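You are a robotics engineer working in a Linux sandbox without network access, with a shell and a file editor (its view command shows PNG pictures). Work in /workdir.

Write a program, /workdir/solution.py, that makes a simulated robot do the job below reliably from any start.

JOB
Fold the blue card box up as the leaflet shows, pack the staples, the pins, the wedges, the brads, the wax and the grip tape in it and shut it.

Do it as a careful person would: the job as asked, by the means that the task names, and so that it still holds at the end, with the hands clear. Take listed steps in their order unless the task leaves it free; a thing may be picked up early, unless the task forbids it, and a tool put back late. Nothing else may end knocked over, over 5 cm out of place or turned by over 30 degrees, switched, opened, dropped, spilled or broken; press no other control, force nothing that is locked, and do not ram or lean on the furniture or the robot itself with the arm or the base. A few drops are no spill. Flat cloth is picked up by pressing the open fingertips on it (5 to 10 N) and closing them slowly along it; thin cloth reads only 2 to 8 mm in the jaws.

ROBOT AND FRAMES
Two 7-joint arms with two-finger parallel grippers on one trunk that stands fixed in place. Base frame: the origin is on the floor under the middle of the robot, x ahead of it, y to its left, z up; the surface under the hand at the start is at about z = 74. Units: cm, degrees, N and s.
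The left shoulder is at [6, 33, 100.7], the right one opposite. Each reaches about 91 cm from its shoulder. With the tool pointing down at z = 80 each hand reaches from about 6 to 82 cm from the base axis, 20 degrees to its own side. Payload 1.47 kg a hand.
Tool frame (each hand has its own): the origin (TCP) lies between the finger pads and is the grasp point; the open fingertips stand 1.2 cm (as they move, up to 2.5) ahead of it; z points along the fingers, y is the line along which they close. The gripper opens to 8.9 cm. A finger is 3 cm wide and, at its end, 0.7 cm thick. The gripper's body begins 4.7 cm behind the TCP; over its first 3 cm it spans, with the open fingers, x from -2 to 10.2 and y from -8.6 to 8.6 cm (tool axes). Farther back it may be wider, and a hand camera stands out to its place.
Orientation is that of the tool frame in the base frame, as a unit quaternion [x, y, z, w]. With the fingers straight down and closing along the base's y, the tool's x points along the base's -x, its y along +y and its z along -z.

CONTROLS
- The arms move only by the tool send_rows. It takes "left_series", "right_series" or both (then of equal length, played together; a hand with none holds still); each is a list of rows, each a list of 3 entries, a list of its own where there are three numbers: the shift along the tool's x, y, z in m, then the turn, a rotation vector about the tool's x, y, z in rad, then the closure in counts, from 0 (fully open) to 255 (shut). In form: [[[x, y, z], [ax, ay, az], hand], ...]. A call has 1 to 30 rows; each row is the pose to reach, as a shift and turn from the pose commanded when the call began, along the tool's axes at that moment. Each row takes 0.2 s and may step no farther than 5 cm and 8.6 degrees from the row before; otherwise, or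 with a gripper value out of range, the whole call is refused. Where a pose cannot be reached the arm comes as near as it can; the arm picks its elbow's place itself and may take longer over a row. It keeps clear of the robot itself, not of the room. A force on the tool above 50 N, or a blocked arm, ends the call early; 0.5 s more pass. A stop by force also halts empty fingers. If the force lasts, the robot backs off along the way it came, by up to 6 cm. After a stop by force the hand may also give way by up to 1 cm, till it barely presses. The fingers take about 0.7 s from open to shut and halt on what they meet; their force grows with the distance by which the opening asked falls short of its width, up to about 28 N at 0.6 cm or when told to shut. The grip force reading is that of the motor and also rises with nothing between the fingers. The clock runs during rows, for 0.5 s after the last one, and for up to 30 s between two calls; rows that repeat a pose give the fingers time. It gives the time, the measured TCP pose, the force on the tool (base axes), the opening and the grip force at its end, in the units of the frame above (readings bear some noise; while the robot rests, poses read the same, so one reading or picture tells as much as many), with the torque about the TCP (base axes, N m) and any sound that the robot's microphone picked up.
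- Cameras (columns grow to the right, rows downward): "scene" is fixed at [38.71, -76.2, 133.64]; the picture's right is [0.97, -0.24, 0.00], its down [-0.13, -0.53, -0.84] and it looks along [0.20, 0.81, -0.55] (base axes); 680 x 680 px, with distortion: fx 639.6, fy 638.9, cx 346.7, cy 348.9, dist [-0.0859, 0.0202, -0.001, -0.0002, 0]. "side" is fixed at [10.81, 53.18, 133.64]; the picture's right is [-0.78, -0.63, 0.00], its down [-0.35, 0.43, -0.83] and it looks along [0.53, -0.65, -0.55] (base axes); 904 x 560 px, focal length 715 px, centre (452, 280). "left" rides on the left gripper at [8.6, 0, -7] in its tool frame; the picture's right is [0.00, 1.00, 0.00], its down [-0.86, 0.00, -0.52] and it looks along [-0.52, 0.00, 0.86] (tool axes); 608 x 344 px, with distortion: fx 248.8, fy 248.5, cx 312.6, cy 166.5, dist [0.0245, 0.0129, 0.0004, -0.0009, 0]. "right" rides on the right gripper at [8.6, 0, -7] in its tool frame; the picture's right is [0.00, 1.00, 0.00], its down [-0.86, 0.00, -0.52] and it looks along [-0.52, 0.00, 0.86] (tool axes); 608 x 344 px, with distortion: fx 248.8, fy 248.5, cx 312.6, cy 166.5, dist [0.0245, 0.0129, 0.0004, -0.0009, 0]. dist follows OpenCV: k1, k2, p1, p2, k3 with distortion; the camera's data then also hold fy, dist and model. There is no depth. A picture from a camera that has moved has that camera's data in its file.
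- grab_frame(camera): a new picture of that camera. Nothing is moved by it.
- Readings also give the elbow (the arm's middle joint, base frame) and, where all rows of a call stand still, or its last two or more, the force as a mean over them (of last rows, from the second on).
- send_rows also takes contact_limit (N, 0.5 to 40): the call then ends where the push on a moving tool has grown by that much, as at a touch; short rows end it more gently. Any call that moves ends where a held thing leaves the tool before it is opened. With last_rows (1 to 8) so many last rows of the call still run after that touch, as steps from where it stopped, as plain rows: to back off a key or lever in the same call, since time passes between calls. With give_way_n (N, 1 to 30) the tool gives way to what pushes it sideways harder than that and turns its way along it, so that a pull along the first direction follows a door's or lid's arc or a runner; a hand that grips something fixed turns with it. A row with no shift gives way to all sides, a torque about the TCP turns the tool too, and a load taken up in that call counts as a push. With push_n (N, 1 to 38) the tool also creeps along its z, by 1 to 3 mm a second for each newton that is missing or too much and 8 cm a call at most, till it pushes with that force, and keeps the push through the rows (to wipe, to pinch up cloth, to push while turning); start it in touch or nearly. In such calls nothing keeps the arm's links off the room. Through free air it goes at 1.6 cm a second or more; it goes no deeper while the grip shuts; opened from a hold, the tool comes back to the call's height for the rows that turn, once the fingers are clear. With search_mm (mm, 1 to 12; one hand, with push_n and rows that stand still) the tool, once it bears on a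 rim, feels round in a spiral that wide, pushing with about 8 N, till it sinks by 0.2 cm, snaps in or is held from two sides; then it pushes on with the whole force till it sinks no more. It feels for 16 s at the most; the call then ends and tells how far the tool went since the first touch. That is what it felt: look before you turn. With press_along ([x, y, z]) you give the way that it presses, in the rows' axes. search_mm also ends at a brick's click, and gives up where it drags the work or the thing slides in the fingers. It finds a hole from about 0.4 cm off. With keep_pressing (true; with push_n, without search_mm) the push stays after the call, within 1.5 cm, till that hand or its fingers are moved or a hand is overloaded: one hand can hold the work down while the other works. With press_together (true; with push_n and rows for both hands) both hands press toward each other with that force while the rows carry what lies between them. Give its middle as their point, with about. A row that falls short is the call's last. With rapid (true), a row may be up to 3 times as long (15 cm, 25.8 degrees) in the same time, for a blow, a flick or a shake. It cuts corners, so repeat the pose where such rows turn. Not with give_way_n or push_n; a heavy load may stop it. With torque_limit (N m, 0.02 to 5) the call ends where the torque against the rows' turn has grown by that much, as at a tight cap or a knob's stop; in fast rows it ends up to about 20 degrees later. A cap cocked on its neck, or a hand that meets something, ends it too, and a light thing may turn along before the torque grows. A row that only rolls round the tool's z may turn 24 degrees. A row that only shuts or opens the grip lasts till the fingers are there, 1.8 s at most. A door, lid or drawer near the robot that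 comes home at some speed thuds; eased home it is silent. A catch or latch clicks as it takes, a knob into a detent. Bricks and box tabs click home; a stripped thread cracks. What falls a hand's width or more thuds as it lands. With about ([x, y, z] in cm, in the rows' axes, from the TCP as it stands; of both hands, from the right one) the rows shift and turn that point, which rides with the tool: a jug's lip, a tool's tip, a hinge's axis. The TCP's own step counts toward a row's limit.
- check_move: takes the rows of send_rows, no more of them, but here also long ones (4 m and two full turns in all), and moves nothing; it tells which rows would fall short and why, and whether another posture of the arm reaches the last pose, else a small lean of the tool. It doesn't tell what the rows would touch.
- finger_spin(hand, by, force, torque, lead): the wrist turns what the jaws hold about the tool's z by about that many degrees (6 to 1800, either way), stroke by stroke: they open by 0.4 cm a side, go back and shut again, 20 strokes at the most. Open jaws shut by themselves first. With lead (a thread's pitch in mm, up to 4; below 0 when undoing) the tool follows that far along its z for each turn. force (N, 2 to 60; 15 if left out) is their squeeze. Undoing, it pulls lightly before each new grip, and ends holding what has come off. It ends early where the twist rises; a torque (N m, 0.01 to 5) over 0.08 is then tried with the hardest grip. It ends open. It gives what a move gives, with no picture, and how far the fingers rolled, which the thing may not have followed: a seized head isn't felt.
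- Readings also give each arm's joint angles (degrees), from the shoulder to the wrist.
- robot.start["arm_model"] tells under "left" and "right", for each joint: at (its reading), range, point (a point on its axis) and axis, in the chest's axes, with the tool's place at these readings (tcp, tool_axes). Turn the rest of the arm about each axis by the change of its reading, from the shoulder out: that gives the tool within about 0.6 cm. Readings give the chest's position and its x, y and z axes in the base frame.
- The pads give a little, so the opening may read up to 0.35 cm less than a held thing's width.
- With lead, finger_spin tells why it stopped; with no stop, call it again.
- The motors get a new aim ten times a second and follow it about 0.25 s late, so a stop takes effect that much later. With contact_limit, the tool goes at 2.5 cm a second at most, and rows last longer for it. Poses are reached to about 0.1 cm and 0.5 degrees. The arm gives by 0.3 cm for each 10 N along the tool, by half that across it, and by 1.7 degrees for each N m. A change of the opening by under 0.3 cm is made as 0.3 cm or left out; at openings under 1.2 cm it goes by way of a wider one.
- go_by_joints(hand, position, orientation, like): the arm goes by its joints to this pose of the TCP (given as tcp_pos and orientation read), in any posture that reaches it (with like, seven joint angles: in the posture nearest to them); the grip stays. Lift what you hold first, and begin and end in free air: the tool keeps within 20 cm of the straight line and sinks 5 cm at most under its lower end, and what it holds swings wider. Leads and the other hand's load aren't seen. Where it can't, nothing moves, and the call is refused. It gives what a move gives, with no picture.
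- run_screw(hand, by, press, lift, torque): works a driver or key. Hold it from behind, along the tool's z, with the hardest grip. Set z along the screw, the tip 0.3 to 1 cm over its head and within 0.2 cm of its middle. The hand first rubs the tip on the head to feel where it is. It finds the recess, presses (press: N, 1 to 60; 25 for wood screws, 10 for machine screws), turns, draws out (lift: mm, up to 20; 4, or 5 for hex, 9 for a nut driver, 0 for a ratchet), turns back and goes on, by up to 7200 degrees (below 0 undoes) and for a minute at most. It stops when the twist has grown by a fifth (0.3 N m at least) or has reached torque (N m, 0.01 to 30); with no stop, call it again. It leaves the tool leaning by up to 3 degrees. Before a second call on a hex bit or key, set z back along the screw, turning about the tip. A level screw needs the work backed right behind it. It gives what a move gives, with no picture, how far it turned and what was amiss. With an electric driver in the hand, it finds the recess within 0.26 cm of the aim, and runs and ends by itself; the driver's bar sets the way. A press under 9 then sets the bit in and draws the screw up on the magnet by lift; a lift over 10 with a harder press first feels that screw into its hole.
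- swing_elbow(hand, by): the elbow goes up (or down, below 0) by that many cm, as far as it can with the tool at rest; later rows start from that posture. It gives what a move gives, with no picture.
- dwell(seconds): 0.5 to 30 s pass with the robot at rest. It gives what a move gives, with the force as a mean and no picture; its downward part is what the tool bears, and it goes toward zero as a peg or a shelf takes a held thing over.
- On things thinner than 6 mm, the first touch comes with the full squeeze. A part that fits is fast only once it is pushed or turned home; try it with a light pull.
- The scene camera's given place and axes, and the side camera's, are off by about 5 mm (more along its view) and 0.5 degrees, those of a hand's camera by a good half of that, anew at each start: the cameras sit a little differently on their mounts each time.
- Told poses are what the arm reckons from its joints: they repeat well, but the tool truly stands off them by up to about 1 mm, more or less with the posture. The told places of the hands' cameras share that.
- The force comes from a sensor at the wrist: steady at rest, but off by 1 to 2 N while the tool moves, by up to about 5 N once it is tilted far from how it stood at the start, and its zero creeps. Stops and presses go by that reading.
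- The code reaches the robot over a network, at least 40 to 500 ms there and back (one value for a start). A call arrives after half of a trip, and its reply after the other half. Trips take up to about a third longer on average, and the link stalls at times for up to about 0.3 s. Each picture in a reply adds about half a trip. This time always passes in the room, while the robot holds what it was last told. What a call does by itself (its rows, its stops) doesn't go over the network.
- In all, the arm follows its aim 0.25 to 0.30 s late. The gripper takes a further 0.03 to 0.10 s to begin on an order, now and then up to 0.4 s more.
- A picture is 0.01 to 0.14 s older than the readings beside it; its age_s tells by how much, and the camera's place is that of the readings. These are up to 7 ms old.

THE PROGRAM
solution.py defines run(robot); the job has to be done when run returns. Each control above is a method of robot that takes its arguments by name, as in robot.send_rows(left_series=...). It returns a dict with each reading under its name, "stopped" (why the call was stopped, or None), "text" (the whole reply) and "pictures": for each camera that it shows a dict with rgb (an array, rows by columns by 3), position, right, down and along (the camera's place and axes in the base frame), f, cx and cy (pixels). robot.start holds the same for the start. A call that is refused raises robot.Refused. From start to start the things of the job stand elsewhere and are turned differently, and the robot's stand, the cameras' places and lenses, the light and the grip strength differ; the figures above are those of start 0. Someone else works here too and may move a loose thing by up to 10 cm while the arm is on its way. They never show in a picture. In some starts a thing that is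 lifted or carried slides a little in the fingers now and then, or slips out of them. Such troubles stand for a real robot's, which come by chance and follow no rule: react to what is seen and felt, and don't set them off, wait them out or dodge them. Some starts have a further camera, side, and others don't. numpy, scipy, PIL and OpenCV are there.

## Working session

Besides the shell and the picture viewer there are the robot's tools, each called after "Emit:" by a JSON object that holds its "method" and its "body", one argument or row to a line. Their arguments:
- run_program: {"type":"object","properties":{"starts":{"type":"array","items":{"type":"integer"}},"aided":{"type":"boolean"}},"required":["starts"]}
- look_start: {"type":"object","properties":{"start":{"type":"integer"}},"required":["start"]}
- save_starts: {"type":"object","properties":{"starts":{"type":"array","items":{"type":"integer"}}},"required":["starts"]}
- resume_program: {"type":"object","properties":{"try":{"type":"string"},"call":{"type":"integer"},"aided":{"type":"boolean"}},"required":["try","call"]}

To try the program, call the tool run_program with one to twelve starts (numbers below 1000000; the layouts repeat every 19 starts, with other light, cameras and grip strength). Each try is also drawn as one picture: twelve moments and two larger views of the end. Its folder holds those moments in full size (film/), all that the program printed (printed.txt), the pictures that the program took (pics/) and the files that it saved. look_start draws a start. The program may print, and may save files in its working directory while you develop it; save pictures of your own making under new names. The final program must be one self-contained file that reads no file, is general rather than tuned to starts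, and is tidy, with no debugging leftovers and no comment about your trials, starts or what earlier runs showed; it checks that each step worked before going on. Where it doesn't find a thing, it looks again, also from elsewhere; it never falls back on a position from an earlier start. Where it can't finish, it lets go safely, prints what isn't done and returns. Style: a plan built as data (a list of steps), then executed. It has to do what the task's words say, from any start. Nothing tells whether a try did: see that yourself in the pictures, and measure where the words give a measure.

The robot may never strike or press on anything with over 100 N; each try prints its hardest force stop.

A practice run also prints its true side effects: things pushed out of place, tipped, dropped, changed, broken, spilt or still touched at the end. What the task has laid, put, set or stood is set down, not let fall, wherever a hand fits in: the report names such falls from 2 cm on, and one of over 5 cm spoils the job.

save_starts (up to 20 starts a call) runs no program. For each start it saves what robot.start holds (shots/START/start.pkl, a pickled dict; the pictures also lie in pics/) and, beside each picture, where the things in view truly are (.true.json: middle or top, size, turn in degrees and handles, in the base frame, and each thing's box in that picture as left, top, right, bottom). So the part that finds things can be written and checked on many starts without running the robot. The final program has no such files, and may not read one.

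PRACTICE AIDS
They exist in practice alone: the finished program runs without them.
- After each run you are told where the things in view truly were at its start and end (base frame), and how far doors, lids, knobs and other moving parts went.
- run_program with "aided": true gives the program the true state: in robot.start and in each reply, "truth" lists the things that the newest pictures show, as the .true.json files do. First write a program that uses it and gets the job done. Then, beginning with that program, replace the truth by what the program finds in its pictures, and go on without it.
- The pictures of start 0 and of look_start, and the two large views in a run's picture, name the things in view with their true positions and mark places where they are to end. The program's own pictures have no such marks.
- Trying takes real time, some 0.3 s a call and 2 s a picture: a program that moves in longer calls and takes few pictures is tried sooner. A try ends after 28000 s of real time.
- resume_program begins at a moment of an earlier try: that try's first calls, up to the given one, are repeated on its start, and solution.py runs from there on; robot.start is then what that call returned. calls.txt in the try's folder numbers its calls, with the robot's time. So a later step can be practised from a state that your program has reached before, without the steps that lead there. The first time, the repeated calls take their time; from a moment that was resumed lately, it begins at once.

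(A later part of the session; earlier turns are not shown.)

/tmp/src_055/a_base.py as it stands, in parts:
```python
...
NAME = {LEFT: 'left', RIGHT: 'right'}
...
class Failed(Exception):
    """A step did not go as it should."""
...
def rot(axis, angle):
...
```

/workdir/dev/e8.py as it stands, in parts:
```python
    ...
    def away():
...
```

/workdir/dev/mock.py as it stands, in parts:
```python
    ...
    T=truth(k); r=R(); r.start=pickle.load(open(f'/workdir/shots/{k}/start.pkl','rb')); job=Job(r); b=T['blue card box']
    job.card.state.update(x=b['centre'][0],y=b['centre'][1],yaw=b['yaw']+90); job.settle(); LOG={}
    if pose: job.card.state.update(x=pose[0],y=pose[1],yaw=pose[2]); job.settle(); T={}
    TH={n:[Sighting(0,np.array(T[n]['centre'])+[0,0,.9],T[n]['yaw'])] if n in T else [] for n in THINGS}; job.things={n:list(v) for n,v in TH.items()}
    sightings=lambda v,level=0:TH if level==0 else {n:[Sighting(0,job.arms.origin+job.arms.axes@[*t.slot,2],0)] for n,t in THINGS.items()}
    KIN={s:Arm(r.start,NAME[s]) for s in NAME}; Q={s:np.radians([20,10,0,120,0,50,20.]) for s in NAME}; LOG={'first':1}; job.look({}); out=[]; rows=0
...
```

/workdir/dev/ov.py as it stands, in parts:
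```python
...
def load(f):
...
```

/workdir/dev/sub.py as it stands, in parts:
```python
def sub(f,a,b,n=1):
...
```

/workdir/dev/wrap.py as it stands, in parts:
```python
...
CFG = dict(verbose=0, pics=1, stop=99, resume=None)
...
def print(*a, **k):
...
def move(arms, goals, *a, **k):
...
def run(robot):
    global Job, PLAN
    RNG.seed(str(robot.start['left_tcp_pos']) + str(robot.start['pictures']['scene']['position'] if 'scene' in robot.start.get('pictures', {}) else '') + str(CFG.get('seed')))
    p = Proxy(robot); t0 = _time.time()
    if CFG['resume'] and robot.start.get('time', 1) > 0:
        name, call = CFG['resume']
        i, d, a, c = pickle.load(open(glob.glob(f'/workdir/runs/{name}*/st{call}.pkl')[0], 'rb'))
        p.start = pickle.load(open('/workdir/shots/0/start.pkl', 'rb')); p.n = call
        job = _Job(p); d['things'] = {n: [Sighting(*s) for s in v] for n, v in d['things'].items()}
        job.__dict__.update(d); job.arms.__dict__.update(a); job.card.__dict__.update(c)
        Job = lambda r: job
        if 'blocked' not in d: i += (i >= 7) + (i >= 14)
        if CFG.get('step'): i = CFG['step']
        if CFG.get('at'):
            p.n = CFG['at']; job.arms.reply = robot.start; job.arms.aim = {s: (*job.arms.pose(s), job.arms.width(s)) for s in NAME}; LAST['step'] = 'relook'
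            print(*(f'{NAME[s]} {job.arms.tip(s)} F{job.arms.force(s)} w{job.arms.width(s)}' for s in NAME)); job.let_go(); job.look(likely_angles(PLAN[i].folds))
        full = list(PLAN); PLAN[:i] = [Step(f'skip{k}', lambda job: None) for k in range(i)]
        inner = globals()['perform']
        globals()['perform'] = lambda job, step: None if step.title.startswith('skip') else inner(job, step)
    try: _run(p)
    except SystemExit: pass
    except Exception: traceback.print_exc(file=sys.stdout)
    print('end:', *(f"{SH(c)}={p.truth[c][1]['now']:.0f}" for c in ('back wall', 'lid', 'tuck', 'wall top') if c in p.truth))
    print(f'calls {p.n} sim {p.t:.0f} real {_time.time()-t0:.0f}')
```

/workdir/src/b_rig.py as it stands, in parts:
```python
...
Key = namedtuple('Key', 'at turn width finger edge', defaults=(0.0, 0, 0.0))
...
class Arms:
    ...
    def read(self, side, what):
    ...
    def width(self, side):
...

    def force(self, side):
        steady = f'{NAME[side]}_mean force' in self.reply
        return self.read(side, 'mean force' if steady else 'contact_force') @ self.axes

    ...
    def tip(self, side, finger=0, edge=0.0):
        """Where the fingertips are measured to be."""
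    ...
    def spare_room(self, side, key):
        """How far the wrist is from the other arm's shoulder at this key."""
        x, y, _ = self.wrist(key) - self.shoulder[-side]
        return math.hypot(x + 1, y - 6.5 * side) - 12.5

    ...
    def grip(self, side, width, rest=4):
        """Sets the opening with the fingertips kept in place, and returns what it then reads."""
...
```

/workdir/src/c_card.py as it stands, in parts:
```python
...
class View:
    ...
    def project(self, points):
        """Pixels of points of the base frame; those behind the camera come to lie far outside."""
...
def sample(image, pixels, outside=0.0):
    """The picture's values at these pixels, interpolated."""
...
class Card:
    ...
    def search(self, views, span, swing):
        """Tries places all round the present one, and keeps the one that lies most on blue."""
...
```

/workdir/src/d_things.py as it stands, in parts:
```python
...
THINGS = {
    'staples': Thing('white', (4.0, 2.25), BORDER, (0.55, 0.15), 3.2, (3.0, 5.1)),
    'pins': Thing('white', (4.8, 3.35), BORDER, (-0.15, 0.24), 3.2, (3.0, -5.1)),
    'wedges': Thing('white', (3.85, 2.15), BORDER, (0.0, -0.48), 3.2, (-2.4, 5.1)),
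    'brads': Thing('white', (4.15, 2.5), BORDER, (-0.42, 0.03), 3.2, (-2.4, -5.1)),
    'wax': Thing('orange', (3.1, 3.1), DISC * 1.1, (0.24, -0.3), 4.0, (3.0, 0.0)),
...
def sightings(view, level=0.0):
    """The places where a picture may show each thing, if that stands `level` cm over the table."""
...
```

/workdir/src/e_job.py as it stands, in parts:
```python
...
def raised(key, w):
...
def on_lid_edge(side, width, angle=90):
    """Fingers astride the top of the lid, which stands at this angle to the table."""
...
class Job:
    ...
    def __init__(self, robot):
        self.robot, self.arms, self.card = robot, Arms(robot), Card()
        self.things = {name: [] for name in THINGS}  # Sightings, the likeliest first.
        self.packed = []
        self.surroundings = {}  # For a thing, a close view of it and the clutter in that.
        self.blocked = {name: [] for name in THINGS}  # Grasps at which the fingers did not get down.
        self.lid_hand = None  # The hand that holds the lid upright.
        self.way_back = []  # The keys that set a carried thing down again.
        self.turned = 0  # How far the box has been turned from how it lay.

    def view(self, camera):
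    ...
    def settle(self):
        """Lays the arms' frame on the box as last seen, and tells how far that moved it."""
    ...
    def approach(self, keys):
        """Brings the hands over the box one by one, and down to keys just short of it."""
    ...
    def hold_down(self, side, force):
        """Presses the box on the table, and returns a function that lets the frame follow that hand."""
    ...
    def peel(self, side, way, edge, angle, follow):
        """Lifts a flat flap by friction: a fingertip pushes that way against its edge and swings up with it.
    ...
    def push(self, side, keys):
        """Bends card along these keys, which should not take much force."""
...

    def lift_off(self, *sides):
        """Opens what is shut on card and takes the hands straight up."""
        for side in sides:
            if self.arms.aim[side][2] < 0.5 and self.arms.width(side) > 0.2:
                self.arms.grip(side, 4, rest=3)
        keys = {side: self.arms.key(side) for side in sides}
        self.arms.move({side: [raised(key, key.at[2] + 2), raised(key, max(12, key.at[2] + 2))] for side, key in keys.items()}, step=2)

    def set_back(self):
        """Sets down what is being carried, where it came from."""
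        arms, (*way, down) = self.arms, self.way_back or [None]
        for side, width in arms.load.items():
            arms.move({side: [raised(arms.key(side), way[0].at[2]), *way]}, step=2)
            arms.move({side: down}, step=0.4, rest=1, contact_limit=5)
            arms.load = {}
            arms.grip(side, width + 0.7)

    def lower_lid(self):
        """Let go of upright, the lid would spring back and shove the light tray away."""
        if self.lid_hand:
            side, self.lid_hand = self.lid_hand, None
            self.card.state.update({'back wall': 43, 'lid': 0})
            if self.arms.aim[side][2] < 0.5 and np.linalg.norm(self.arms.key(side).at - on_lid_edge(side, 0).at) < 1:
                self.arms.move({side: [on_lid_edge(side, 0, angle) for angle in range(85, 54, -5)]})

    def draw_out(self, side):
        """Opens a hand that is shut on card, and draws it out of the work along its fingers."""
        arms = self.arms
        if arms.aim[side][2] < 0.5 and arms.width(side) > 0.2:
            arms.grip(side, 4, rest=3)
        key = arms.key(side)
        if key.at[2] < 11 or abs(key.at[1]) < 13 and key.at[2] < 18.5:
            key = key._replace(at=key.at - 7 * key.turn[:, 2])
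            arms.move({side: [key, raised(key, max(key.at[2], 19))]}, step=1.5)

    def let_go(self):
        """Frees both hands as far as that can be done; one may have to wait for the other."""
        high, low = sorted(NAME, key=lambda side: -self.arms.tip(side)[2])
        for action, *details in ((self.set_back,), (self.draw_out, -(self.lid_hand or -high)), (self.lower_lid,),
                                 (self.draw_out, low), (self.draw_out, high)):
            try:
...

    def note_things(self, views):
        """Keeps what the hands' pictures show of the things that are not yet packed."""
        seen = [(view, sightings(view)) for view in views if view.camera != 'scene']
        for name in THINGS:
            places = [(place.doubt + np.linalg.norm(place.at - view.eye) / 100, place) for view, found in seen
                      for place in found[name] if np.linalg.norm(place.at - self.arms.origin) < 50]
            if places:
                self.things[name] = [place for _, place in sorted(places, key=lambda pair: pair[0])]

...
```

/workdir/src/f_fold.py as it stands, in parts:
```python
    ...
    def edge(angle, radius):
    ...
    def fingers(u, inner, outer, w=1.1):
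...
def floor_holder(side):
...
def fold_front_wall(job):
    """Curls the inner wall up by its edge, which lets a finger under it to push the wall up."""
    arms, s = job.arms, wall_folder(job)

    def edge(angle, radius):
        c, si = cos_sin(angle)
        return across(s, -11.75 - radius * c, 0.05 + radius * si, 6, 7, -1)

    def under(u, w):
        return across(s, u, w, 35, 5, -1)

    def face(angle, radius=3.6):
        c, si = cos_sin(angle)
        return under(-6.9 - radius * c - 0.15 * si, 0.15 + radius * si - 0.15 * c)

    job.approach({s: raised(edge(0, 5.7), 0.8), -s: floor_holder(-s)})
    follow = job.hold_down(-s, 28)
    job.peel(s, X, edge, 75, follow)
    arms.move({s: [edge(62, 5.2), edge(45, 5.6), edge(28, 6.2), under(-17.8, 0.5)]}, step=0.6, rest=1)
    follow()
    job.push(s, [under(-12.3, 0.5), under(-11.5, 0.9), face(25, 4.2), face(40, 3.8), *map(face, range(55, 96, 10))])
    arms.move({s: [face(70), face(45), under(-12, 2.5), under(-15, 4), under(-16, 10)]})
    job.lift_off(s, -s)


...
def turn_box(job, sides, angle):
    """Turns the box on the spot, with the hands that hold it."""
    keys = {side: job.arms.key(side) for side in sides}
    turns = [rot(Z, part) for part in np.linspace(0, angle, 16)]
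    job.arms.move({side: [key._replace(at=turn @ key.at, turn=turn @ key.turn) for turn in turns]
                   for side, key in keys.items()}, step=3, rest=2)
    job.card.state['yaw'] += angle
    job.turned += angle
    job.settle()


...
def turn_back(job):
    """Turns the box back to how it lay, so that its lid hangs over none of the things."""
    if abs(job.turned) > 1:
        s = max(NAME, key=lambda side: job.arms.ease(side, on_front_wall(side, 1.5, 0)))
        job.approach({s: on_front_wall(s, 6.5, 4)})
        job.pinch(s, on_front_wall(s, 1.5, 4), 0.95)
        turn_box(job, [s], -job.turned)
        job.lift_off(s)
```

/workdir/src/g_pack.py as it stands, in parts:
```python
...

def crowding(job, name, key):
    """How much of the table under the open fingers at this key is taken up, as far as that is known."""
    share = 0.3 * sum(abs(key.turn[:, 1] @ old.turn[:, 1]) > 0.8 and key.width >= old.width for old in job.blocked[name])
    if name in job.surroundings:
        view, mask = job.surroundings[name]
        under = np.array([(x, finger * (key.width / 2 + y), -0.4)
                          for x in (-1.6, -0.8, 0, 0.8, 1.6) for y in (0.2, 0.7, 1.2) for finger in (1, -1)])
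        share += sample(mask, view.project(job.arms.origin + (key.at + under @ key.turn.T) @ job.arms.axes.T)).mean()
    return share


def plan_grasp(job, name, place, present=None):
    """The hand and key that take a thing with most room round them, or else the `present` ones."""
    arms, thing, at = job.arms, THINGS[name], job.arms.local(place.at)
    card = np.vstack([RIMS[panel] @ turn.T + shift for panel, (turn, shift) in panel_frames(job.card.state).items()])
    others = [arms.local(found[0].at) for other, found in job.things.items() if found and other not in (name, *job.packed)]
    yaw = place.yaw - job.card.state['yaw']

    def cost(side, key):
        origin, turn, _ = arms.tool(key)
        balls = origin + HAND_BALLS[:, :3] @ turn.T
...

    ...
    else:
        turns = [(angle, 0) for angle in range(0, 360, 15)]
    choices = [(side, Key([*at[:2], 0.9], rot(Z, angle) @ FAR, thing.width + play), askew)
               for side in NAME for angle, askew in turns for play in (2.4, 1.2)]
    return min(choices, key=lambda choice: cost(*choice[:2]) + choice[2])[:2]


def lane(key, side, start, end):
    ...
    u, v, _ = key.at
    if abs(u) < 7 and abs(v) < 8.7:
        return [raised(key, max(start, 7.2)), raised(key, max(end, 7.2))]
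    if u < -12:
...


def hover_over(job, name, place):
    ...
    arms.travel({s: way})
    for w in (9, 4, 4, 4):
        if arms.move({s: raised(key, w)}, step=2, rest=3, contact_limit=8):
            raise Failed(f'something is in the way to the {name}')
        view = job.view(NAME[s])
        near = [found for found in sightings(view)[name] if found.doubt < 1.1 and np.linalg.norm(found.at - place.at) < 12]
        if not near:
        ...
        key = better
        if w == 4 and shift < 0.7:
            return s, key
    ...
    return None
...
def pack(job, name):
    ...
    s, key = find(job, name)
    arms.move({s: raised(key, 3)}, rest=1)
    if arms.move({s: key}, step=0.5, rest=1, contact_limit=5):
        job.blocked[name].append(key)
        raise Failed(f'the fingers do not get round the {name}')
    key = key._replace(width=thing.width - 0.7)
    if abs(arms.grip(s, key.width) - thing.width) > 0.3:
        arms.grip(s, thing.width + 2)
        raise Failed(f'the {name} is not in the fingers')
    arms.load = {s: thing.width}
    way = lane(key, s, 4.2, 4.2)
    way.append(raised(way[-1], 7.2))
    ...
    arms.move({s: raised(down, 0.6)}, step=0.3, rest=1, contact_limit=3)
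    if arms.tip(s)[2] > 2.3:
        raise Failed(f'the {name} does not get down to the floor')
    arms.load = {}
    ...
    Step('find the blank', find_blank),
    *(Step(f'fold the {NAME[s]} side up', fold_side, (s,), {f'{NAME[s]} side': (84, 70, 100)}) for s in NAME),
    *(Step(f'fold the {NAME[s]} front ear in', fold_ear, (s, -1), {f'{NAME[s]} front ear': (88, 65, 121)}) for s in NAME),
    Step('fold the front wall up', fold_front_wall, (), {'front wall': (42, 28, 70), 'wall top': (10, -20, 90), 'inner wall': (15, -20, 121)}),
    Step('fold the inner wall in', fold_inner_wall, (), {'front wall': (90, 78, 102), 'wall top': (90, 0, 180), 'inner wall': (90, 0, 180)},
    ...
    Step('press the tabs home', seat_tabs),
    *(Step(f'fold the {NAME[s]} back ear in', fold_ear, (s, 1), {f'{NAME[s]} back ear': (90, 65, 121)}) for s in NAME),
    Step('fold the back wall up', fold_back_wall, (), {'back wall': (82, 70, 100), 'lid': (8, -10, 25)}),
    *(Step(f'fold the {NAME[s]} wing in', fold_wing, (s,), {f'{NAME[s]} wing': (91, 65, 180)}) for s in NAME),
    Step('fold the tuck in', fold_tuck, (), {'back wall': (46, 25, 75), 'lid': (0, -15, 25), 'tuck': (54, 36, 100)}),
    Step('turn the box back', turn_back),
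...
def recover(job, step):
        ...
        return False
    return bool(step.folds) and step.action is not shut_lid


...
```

View /tmp/m.png

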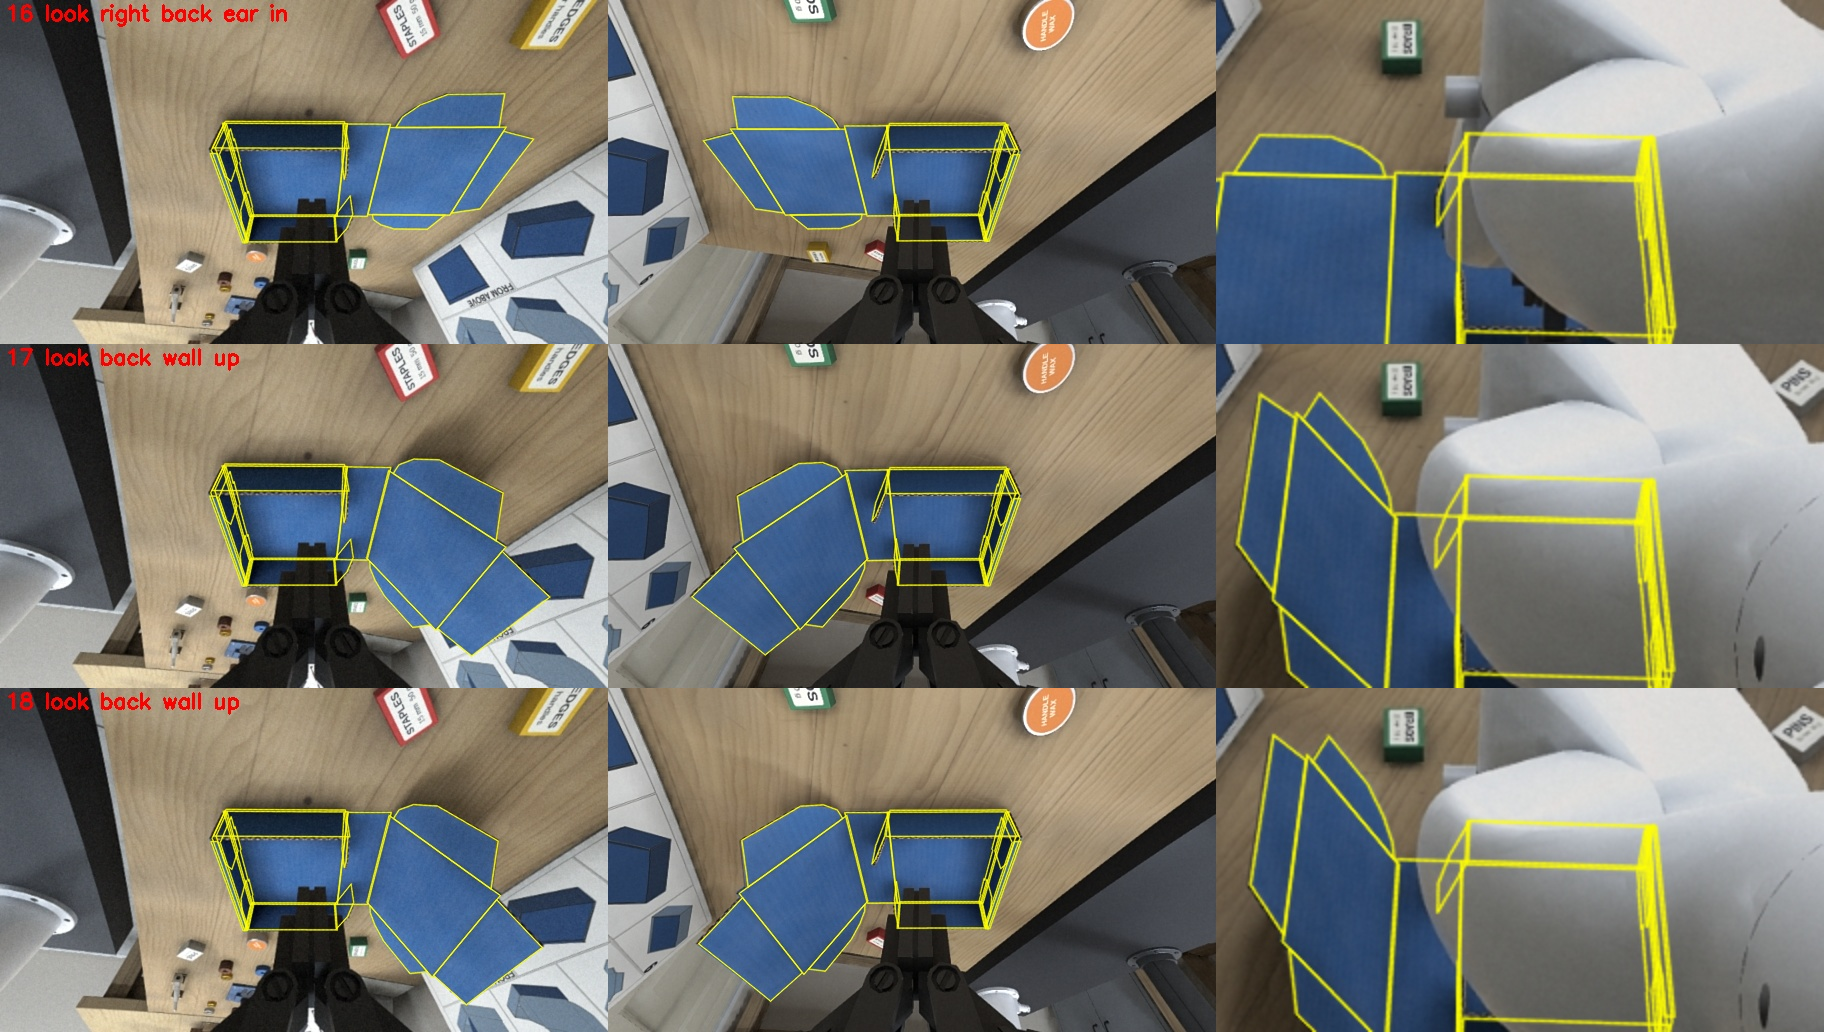

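```bash
cd /workdir && python3 - <<'E'
import glob,re,collections
want={'left side up':['ls'],'right side up':['rs'],'left front ear in':['lfe'],'right front ear in':['rfe'],'front wall up':['fw','wt','iw'],'inner wall in':['fw','wt','iw'],'left back ear in':['lbe'],'right back ear in':['rbe'],'back wall up':['bw','lid'],'left wing in':['lw','bw'],'right wing in':['rw','bw'],'tuck in':['bw','lid','tuck','lw','rw'],'shut the lid':['bw','lid','tuck']}
D=collections.defaultdict(list)
for f in glob.glob('runs/05[89]*/log.txt')+glob.glob('runs/062*/log.txt'):
    last={}
    for l in open(f):
        k=re.match(r' .\[(\d+) t=\d+ (v\d+)\] (.*?): q=(\S+) (.*)',l)
        if k: last[k.group(3)]=k
    for st,k in last.items():
        D[st,'q'].append(k.group(4))
        for c in want.get(st,[]):
            m=re.search(rf' {c}=(-?\d+)(/\d+)?',k.group(5))
            if m: D[st,c].append(m.group(1)+(m.group(2) or ''))
for (st,c),v in D.items():
    v=sorted(v,key=lambda x:float(x.split('/')[0]))
    if c!='q': print(st,c,len(v),*v[:3],'..',*v[-3:])
    elif float(v[0])<.85: print(st,c,*v[:3])
E
```

```text
left side up ls 17 80/83 81/84 81/84 .. 83/85 83/84 83/84
right side up rs 17 80/84 81/84 81/83 .. 84/84 84/84 85/83
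left front ear in lfe 17 86/85 86/85 86/85 .. 88/85 88/86 90/89
right front ear in rfe 17 86/84 86/86 86/84 .. 90/89 90/88 91/89
front wall up fw 17 39 39 40 .. 42 42 44
front wall up wt 17 7 8 9 .. 17 18 19
front wall up iw 17 13/24 14/25 14/27 .. 18/26 20/24 22/30
inner wall in fw 17 42 89 89 .. 90 90 90
inner wall in wt 17 17 95/80 95/86 .. 101/85 102/81 105/83
inner wall in iw 15 11/24 88/94 88/96 .. 91/99 92/97 92/96
left back ear in lbe 13 87/87 87/87 87/88 .. 91/89 96/90 96/87
right back ear in rbe 12 86/88 88/87 88/88 .. 90/88 90/88 91/87
back wall up q 0.80 0.81 0.83
back wall up bw 16 81/83 81/83 83/84 .. 85/84 85/84 86/84
back wall up lid 16 4/6 4/6 4/6 .. 7/6 8/7 9/7
left wing in q 0.79 0.80 0.82
left wing in lw 16 88/90 90/90 95/90 .. 114/88 115/91 118/89
left wing in bw 16 78/81 78/81 78/81 .. 85/81 85/81 86/81
right wing in q 0.71 0.74 0.76
right wing in rw 16 81/88 89/89 107/91 .. 120/92 120/90 121/90
right wing in bw 16 77/81 78/81 78/81 .. 81/81 82/82 82/81
tuck in bw 16 40 41 41 .. 42 42 43
tuck in tuck 16 54 54 54 .. 56 56 56
tuck in lw 16 91/88 92/89 92/90 .. 95/90 95/90 97/92
tuck in rw 16 90/89 91/88 92/90 .. 96/92 96/91 96/90
turn the box back q 0.79 0.83 0.90
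pack the staples q 0.79 0.89 0.89
pack the pins q 0.80 0.89 0.90
pack the wedges q 0.80 0.88 0.89
pack the brads q 0.79 0.88 0.88
pack the wax q 0.78 0.87 0.89
pack the grip tape q 0.81 0.89 0.89
shut the lid q 0.80 0.84 0.86
shut the lid bw 16 86 86 86 .. 88 88 88
shut the lid lid 16 92/92 92/93 92/92 .. 93/92 94/94 97/93
press the tabs home again q 0.78 0.90 0.90
```

```bash
cd /workdir && cat > /tmp/e.py <<'E'
exec(open('/workdir/dev/sub.py').read())
# P1
sub('src/b_rig.py', "return math.hypot(x + 1, y - 6.5 * side) - 12.5", "return math.hypot(x - 3, y - 6 * side) - 13")
# P2
sub('src/f_fold.py', '''    job.approach({s: raised(edge(0, 5.7), 0.8), -s: floor_holder(-s)})
    follow = job.hold_down(-s, 28)
    job.peel(s, X, edge, 75, follow)
    arms.move({s: [edge(62, 5.2), edge(45, 5.6), edge(28, 6.2), under(-17.8, 0.5)]}, step=0.6, rest=1)
    follow()
    job.push(s, [under(-12.3, 0.5),''', '''    flat = sum(job.card.state[crease] for crease in ('front wall', 'wall top', 'inner wall')) < 10
    job.approach({s: raised(edge(0, 5.7), 0.8) if flat else under(-17.8, 0.8), -s: floor_holder(-s)})
    follow = job.hold_down(-s, 28)
    if flat:
        job.peel(s, X, edge, 75, follow)
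        arms.move({s: [edge(62, 5.2), edge(45, 5.6), edge(28, 6.2)]}, step=0.6, rest=1)
        follow()
    job.push(s, [under(-17.8, 0.5), under(-12.3, 0.5),''')
# P6
sub('src/e_job.py', "        self.turned = 0  # How far the box has been turned from how it lay.\n", "        self.first_yaw = 0  # How the blank lay.\n")
sub('src/f_fold.py', "    job.turned += angle\n", "")
sub('src/f_fold.py', "    job.settle()\n    job.note_things(still)\n", "    job.settle()\n    job.first_yaw = card.state['yaw']\n    job.note_things(still)\n")
sub('src/f_fold.py', "    if abs(job.turned) > 1:\n", "    angle = job.first_yaw - job.card.state['yaw']\n    if abs(angle) > 5:\n")
sub('src/f_fold.py', "turn_box(job, [s], -job.turned)", "turn_box(job, [s], angle)")
# P4
s=open('/workdir/src/e_job.py').read()
a=s.index('    def lift_off'); b=s.index('    def note_things')
s=s[:a]+'''    def lift_off(self, *sides):
        """Opens what is shut on card and takes the hands straight up."""
        for side in filter(self.arms.pinching, sides):
            self.arms.grip(side, 4, rest=3)
        keys = {side: self.arms.key(side) for side in sides}
        self.arms.move({side: [raised(key, key.at[2] + 2), raised(key, max(12, key.at[2] + 2))]
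                        for side, key in keys.items()}, step=2)

    def set_back(self, side):
        """Sets down what a hand carries, where it came from."""
        arms = self.arms
        if side in arms.load:
            width, (*way, down) = arms.load[side], self.way_back
            arms.move({side: [raised(arms.key(side), way[0].at[2]), *way]}, step=2)
            arms.move({side: down}, step=0.4, rest=1, contact_limit=5)
            arms.load = {}
            arms.grip(side, width + 0.6)

    def lower_lid(self, side):
        """Let go of upright, the lid would spring back and shove the light tray away."""
        if side == self.lid_hand:
            self.lid_hand = None
            self.card.state.update({'back wall': 43, 'lid': 0})
            if self.arms.pinching(side) and np.linalg.norm(self.arms.key(side).at - on_lid_edge(side, 0).at) < 1:
                self.arms.move({side: [on_lid_edge(side, 0, angle) for angle in range(85, 54, -5)]})

    def draw_out(self, side):
        """Opens a hand that is shut on card, and draws it out of the work along its fingers."""
        arms = self.arms
        if arms.pinching(side):
            arms.grip(side, 4, rest=3)
        key = arms.key(side)
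        if key.at[2] < 11 or abs(key.at[1]) < 13 and key.at[2] < 18.5:
            key = key._replace(at=key.at - 7 * key.turn[:, 2])
            arms.move({side: [key, raised(key, max(key.at[2], 19))]}, step=1.5)

    def let_go(self):
        """Frees both hands as far as that can be done; the one that keeps the box in place goes last."""
        arms = self.arms
        first, last = sorted(NAME, key=lambda side: (arms.pinching(side), side == self.lid_hand and arms.tip(-side)[2] > 3,
                                                     -arms.tip(side)[2]))
        for side in (first, last, first):
            for action in (self.set_back, self.lower_lid, self.draw_out):
                try:
                    action(side)
                except (Failed, self.robot.Refused) as trouble:
                    print(f'Trouble in letting go: {trouble}')

'''+s[b:]
open('/workdir/src/e_job.py','w').write(s)
sub('src/b_rig.py', '''    def force(self, side):''', '''    def pinching(self, side):
        return self.aim[side][2] < 0.5 and self.width(side) > 0.2

    def force(self, side):''')
# P3
s=open('/workdir/src/g_pack.py').read()
a=s.index('def crowding'); b=s.index('def plan_grasp')
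s=s[:a]+'''def in_tray(points):
    return np.all(np.abs(np.asarray(points)[..., :2]) < (6.2, 8.45), -1)


def crowding(job, name, key):
    """How much of the ground under the open fingers at this key is taken up, as far as that is known."""
    under = key.at + np.array([(x, finger * (key.width / 2 + y), -0.4) for finger in (1, -1)
                               for x in (-1.6, -0.8, 0, 0.8, 1.6) for y in (0.2, 0.7, 1.2)]) @ key.turn.T
    taken = np.zeros(len(under), bool)
    if in_tray(key.at):
        taken |= ~in_tray(under)
        for other in job.packed:
            taken |= np.all(np.abs(under[:, :2] - THINGS[other].slot) < (2.3, THINGS[other].width / 2), 1)
    elif name in job.surroundings:
        view, mask = job.surroundings[name]
        taken |= sample(mask, view.project(job.arms.origin + under @ job.arms.axes.T)) > 0.5
    return taken.mean() + 0.2 * sum(abs(key.turn[:, 1] @ old.turn[:, 1]) > 0.8 and key.width >= old.width
                                    for old in job.blocked[name])


'''+s[b:]
open('/workdir/src/g_pack.py','w').write(s)
sub('src/g_pack.py', "for play in (2.4, 1.2)]", "for play in (2.4, 1.2, 0.6)]")
sub('src/g_pack.py', "    if abs(u) < 7 and abs(v) < 8.7:\n", "    if in_tray(key.at):\n")
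sub('src/g_pack.py', '''    for w in (9, 4, 4, 4):
''', '''    low = 5.6 if in_tray(key.at) else 4
    for w in (9, low, low, low):
''')
sub('src/g_pack.py', "        if w == 4 and shift < 0.7:", "        if w == low and shift < 0.7:")
sub('src/g_pack.py', "        near = [found for found in sightings(view)[name] if", "        near = [found for found in sightings(view, 0.3 * in_tray(key.at))[name] if")
sub('src/g_pack.py', '''    arms.move({s: raised(key, 3)}, rest=1)
    if arms.move({s: key}, step=0.5, rest=1, contact_limit=5):
''', '''    if in_tray(key.at) and len(job.blocked[name]) > 1:
        # It has dropped into the box, where the fingers find no room to take it again.
        job.packed.append(name)
        return job.lift_off(s)
    arms.move({s: raised(key, arms.key(s).at[2])}, rest=1)
    if arms.move({s: key}, step=0.5, rest=1, contact_limit=5):
''')
sub('src/g_pack.py', "        arms.grip(s, thing.width + 2)\n", "        arms.grip(s, key.width)\n        job.blocked[name].append(key)\n")
sub('src/g_pack.py', '''    key = key._replace(width=thing.width - 0.7)
    if abs(arms.grip(s, key.width) - thing.width) > 0.3:
''', '''    if abs(arms.grip(s, thing.width - 0.7) - thing.width) > 0.3:
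''')
sub('src/g_pack.py', "    arms.load = {s: thing.width}\n", "    arms.load, key = {s: thing.width}, key._replace(width=thing.width - 0.7)\n")
sub('src/g_pack.py', '''    if arms.tip(s)[2] > 2.3:
        raise Failed(f'the {name} does not get down to the floor')''', '''    if arms.tip(s)[2] > 3.3:
        raise Failed(f'the {name} does not get down into the box')''')
sub('src/g_pack.py', "Key([*at[:2], 0.9], rot(Z, angle)", "Key([*at[:2], 0.9 + 0.3 * in_tray(at)], rot(Z, angle)")
# limits
sub('src/g_pack.py', "side': (84, 70, 100)", "side': (84, 75, 100)")
sub('src/g_pack.py', "front ear': (88, 65, 121)", "front ear': (88, 79, 121)")
sub('src/g_pack.py', "back ear': (90, 65, 121)", "back ear': (90, 80, 121)")
sub('src/g_pack.py', "'front wall': (42, 28, 70)", "'front wall': (42, 33, 70)")
sub('src/g_pack.py', "'tuck': (54, 36, 100)", "'tuck': (54, 46, 100)")
sub('src/g_pack.py', "    return bool(step.folds) and step.action is not shut_lid\n", "    return bool(step.folds) and step.action not in (fold_wing, shut_lid)\n")
sub('dev/wrap.py', "        if CFG.get('step'): i = CFG['step']\n", "        if CFG.get('step'): i = CFG['step']\n        if 'first_yaw' not in d: job.first_yaw = c['state']['yaw'] - d['turned']\n")
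sub('dev/mock.py', "    TH={n:", "    job.first_yaw=job.card.state['yaw']\n    TH={n:")
E
python3 /tmp/e.py; dev/m | grep -v "^fold"
```

```text
0 2497 
1 2514 
2 2500 
3 2545 
4 2533 
5 2520 front wall up:lean=6 | inner wall in:lean=3
6 2557 
7 2476 
8 2561 
9 2519 tuck in:j1=170,dev=11
10 2564 
11 2592 tuck in:dev=11
12 2473 
13 2478 
14 2553 
15 2557 front wall up:lean=15 | inner wall in:lean=9
16 2519 
17 2487 left side up:gap=0 | right side up:gap=0 | inner wall in:gap=1
18 2537 left front ear in:j4=176 | tuck in:j1=172,dev=11,sink=3 | grip tape:j4=181
```

```bash
cd /workdir; ls; ls dev; wc -l src/*.py; cat src/a_base.py src/b_rig.py
```

```text
__pycache__
dev
pics
runs
shots
solution.py
src
start0
b
cfg.py
e1.py
e10.py
e11.py
e12.py
e13.py
e14.py
e2.py
e3.py
e4.py
e5.py
e6.py
e7.py
e8.py
e9.py
faults.py
geo.py
grid
ikfit.py
kin.py
lab.py
lay.py
lib0.py
m
mk
mock.py
ov.py
pic.py
prim.py
reach.py
refit.py
sh.py
sheet.py
sub.py
t1.py
t2.py
tr.py
vis0.py
wrap.py
   69 src/a_base.py
  214 src/b_rig.py
  206 src/c_card.py
   88 src/d_things.py
  209 src/e_job.py
  317 src/f_fold.py
  279 src/g_pack.py
 1382 total
"""Fold the blue card box as its leaflet shows, pack six things in it and shut it.

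Lengths are in cm, angles in degrees, forces in N.  Most places are given in the box's frame:
the origin is on the table under the middle of its floor, u points to the lid, v to the left
and w up.  A side is 1 (left) or -1 (right), for the hands as for the flaps.
"""
import math
import re
from collections import namedtuple

import cv2
import numpy as np
from scipy.ndimage import map_coordinates
from scipy.spatial.transform import Rotation

TABLE = 74.0
LEFT, RIGHT = 1, -1
NAME = {LEFT: 'left', RIGHT: 'right'}
X, Y, Z = np.eye(3)


class Failed(Exception):
    """A step did not go as it should."""


# ---------------------------------------------------------------------------- geometry

def unit(vector):
    return vector / np.linalg.norm(vector, axis=-1, keepdims=True)


def cos_sin(angle):
    return math.cos(math.radians(angle)), math.sin(math.radians(angle))


def rot(axis, angle):
    c, s = cos_sin(angle)
    x, y, z = axis
    return c * np.eye(3) + s * np.array([[0, -z, y], [z, 0, -x], [-y, x, 0]]) + (1 - c) * np.outer(axis, axis)


def rotvec(matrix):
    return Rotation.from_matrix(matrix).as_rotvec()


def from_rotvec(vector):
    return Rotation.from_rotvec(vector).as_matrix()


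def lean(turn, du=0, dv=0):
    """The tool orientation `turn` with the wrist leant toward +u and +v by these angles."""
    return rot(Y, du) @ rot(X, -dv) @ turn


# The tool pointing down, named after where its camera stands.
NEAR = np.diag([-1.0, 1.0, -1.0])
FAR = rot(Z, 180) @ NEAR
OUT = {side: rot(Z, -90 * side) @ NEAR for side in NAME}


def swing_and_yaw(turn):
    """Splits a tool orientation into a lean (rotation vector) and a yaw from NEAR."""
    axis = np.cross(-Z, turn[:, 2])
    size = np.linalg.norm(axis)
    swing = axis * math.atan2(size, -turn[2, 2]) / max(size, 1e-9)
    upright = from_rotvec(swing).T @ turn @ NEAR
    return swing, math.degrees(math.atan2(upright[1, 0], upright[0, 0]))


# ---------------------------------------------------------------------------- the arms

# A pose to pass through.  `at` is a point of the fingertips: on the gripping face of `finger`
# (+1 or -1 along the tool's y; 0 is between the two), `edge` cm across it along the tool's x.
Key = namedtuple('Key', 'at turn width finger edge', defaults=(0.0, 0, 0.0))

WIDTHS = (0, 0.6, 1.2, 1.87, 2.6, 3.69, 4.68, 5.8, 6.81, 7.88, 8.89)
COUNTS = (255, 238, 220, 200, 180, 150, 120, 90, 60, 30, 0)


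def fingertip(width, finger=0, edge=0.0):
    """A fingertip point in the tool's frame; the fingers move forward as they close."""
    return np.array([edge, finger * width / 2, math.sqrt(5.5 ** 2 - (width / 2 - 0.9) ** 2) - 3.0])


class Arms:
    """Moves the two hands along keys given in a frame that lies on the table."""

    def __init__(self, robot):
        self.robot = robot
        self.reply, self.sounds = robot.start, ''
        self.load = {}  # The width of the thing that a hand carries.
        self.origin, self.axes = np.array([45.0, 0.0, TABLE]), np.eye(3)
        self.aim = {side: (*self.pose(side), self.width(side)) for side in NAME}
        self.shoulder = {side: np.array(robot.start['chest position']) + [6, 33 * side, 0] for side in NAME}

    def read(self, side, what):
        return np.array(self.reply[f'{NAME[side]}_{what}'], float)

    def pose(self, side):
        return self.read(side, 'tcp_pos'), Rotation.from_quat(self.read(side, 'orientation')).as_matrix()

    def width(self, side):
        return float(self.read(side, 'gripper_width'))

    def pinching(self, side):
        return self.aim[side][2] < 0.5 and self.width(side) > 0.2

    def force(self, side):
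        steady = f'{NAME[side]}_mean force' in self.reply
        return self.read(side, 'mean force' if steady else 'contact_force') @ self.axes

    def local(self, point):
        return (point - self.origin) @ self.axes

    def tip(self, side, finger=0, edge=0.0):
        """Where the fingertips are measured to be."""
        place, turn = self.pose(side)
        return self.local(place + turn @ fingertip(self.width(side), finger, edge))

    def key(self, side, finger=0, edge=0.0):
        """The key that the hand was last told."""
        place, turn, width = self.aim[side]
        return Key(self.local(place + turn @ fingertip(width, finger, edge)), self.axes.T @ turn, width, finger, edge)

    def tool(self, key):
        turn = self.axes @ key.turn
        return self.origin + self.axes @ key.at - turn @ fingertip(*key[2:]), turn, key.width

    def wrist(self, key):
        place, turn, _ = self.tool(key)
        return place - 24.7 * turn[:, 2]

    def spare_reach(self, side, key):
        """How far the arm is from being stretched at this key."""
        x, y, z = (self.shoulder[side] - self.wrist(key)) @ self.axes @ key.turn
        return 64.9 - math.hypot(math.hypot(x, y) - 7.6, z)

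    def spare_room(self, side, key):
        """How far the wrist is from the other arm's shoulder at this key."""
        x, y, _ = self.wrist(key) - self.shoulder[-side]
        return math.hypot(x - 3, y - 6 * side) - 13

    def within_reach(self, side, key):
        """The key, with the wrist leant toward its own shoulder as far as that is needed to reach it."""
        axis = unit(np.cross(self.local(self.shoulder[side]) - key.at, key.turn[:, 2]))
        for angle in range(36):
            leant = key._replace(turn=rot(axis, angle) @ key.turn)
            if min(self.spare_reach(side, leant), self.spare_room(side, leant)) > 1:
                return leant
        raise Failed(f'the {NAME[side]} arm does not reach far enough')

    def bearing(self, side, key):
        """The direction from the shoulder to the wrist at this key."""
        x, y, _ = self.wrist(key) - self.shoulder[side]
        return math.degrees(math.atan2(y, x))

    def wrist_roll(self, side, key):
        """The last joint's angle at this key, roughly; it ends near 175 either way."""
        return (swing_and_yaw(self.axes @ key.turn)[1] - self.bearing(side, key)) % 360 - 180

    def ease(self, side, key):
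        """How far the arm is at this key from being stretched, doubled up or twisted to its end, in cm or so."""
        spare = self.spare_reach(side, key)
        return min(spare, (54 - spare) / 3, (195 - abs(self.wrist_roll(side, key))) / 5)

    def share_out(self, first, second, liked=None):
        """The hand for the key that `first` gives for a side, while the other hand takes that of `second`."""
        ease = {s: min(self.ease(s, first(s)), self.ease(-s, second(-s))) for s in NAME}
        return liked if liked and ease[liked] > 4 else max(NAME, key=ease.get)

    def leg(self, side, start, end, step, turn):
        """Tool poses from one key to the next; a wide turn goes the way that the wrist can."""
        (swing0, yaw0), (swing1, yaw1) = swing_and_yaw(start.turn), swing_and_yaw(end.turn)
        roll = (yaw1 - yaw0 + 180) % 360 - 180
        if abs(roll) > 20:
            roll += 360 * round((self.wrist_roll(side, end) - self.wrist_roll(side, start) - roll) / 360)

        def between(t):
            return self.tool(end._replace(
                at=start.at + t * (np.array(end.at) - start.at), width=start.width + t * (end.width - start.width),
                turn=from_rotvec(swing0 + t * (swing1 - swing0)) @ rot(Z, yaw0 + t * roll) @ NEAR))

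        (place0, turn0, _), (place1, turn1, _) = between(0.45), between(0.55)
        way = max(np.linalg.norm(end.at - start.at), 10 * np.linalg.norm(place1 - place0))
        count = math.ceil(max(1, way / step, 10 * math.degrees(np.linalg.norm(rotvec(turn0.T @ turn1))) / turn))
        return [between((k + 1) / count) for k in range(count)]

    def move(self, goals, step=1.0, turn=7.5, rest=0, **limits):
        """Takes each hand of `goals` through its keys, `step` cm a row at most, then rests some rows."""
        paths = {}
        for side, keys in goals.items():
            paths[side], (place, turned, width) = [], self.aim[side]
            for key in [keys] if isinstance(keys, Key) else keys:
                at = self.local(place + turned @ fingertip(width, key.finger, key.edge))
                start = Key(at, self.axes.T @ turned, width, *key[3:])
                paths[side] += self.leg(side, start, self.within_reach(side, key), step, turn)
                place, turned, width = paths[side][-1]
        length = max(map(len, paths.values())) + rest
        return self.play({side: path + path[-1:] * (length - len(path)) for side, path in paths.items()}, limits)

    def travel(self, goals, rest=0):
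        self.move(goals, step=3.5, rest=rest)

    def play(self, paths, limits):
        """Sends the paths as rows.  Tells whether a touch ended them early."""
        done, length = 0, len(next(iter(paths.values())))
        while done < length:
            series = {}
            for side, path in paths.items():
                place, turn, _ = self.aim[side]
                series[f'{NAME[side]}_series'] = [
                    [((p - place) @ turn / 100).tolist(), rotvec(turn.T @ r).tolist(), round(np.interp(w, WIDTHS, COUNTS))]
                    for p, r, w in path[done:done + 30]]
            self.reply = self.robot.send_rows(**series, **limits)
            self.sounds += str(self.reply.get('heard', ''))
            stop = self.reply['stopped'] or next((key for key in self.reply if 'out of reach' in key), '')
            if not stop:
                done = min(done + 30, length)
                self.aim.update({side: path[done - 1] for side, path in paths.items()})
                continue
            row = re.search(r'row (\d+)', stop)
            done += int(row.group(1)) - 1 if row else 0
            wanted = dict(self.aim)
            wanted.update({side: path[done] for side, path in paths.items()})
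            for side in NAME if 'measured one' in stop else paths:
                self.aim[side] = (*self.pose(side), wanted[side][2])
            if 'left the tool' in stop:
                self.check_load()
                self.move({side: Key(self.local(p + r @ fingertip(w)), self.axes.T @ r, w) for side, (p, r, w) in wanted.items()})
                done += 1
            elif limits and self.reply['stopped'] and 'measured one' not in stop:
                return True
            else:
                raise Failed(stop)
        self.check_load()
        return False

    def check_load(self):
        if any(self.width(side) < width - 0.35 for side, width in self.load.items()):
            self.load = {}
            raise Failed('it has slipped out of the fingers')

    def shift(self, side, by, **how):
        key = self.key(side)
        return self.move({side: key._replace(at=key.at + by)}, **how)

    def press(self, side, force, reach, way=-Z):
        """Moves a hand that way, `reach` cm at most, until it pushes with `force`.  Tells whether it does."""
        free = self.force(side)
        while True:
            missing = force - (free - self.force(side)) @ way
            if missing < 0.15 * force or reach < 0.02:
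                return missing < 0.5 * force
            by = min(reach, max(0.15, missing / 26))
            self.shift(side, by * way, step=0.3, rest=3)
            reach -= by

    def grip(self, side, width, rest=4):
        """Sets the opening with the fingertips kept in place, and returns what it then reads."""
        self.move({side: self.key(side)._replace(width=width)}, step=0.5, rest=rest)
        return self.width(side)

    def wound(self, side):
        """Whether the upper arm's joints have crept far round against each other."""
        first, _, third, *_ = self.read(side, 'joint angles')
        return abs(first + side * self.bearing(side, self.key(side)) - third) > 110

    def unwind(self, side, key):
        """Goes to a key in free air, if it can by the joints, which brings the elbow up again."""
        place, turn, width = self.tool(self.within_reach(side, key._replace(width=self.aim[side][2])))
        posture = [-side * self.bearing(side, key), 0, 0, 125, 0, 50, side * self.wrist_roll(side, key)]
        while True:
            try:
                self.reply = self.robot.go_by_joints(hand=NAME[side], position=place.tolist(), like=posture,
                                                     orientation=Rotation.from_matrix(turn).as_quat().tolist())
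            except self.robot.Refused:
                return self.travel({side: key})
            stop = self.reply['stopped']
            self.aim[side] = (*self.pose(side), width) if stop else (place, turn, width)
            if not stop:
                return
            if 'left the tool' not in stop:
                raise Failed(stop)
```

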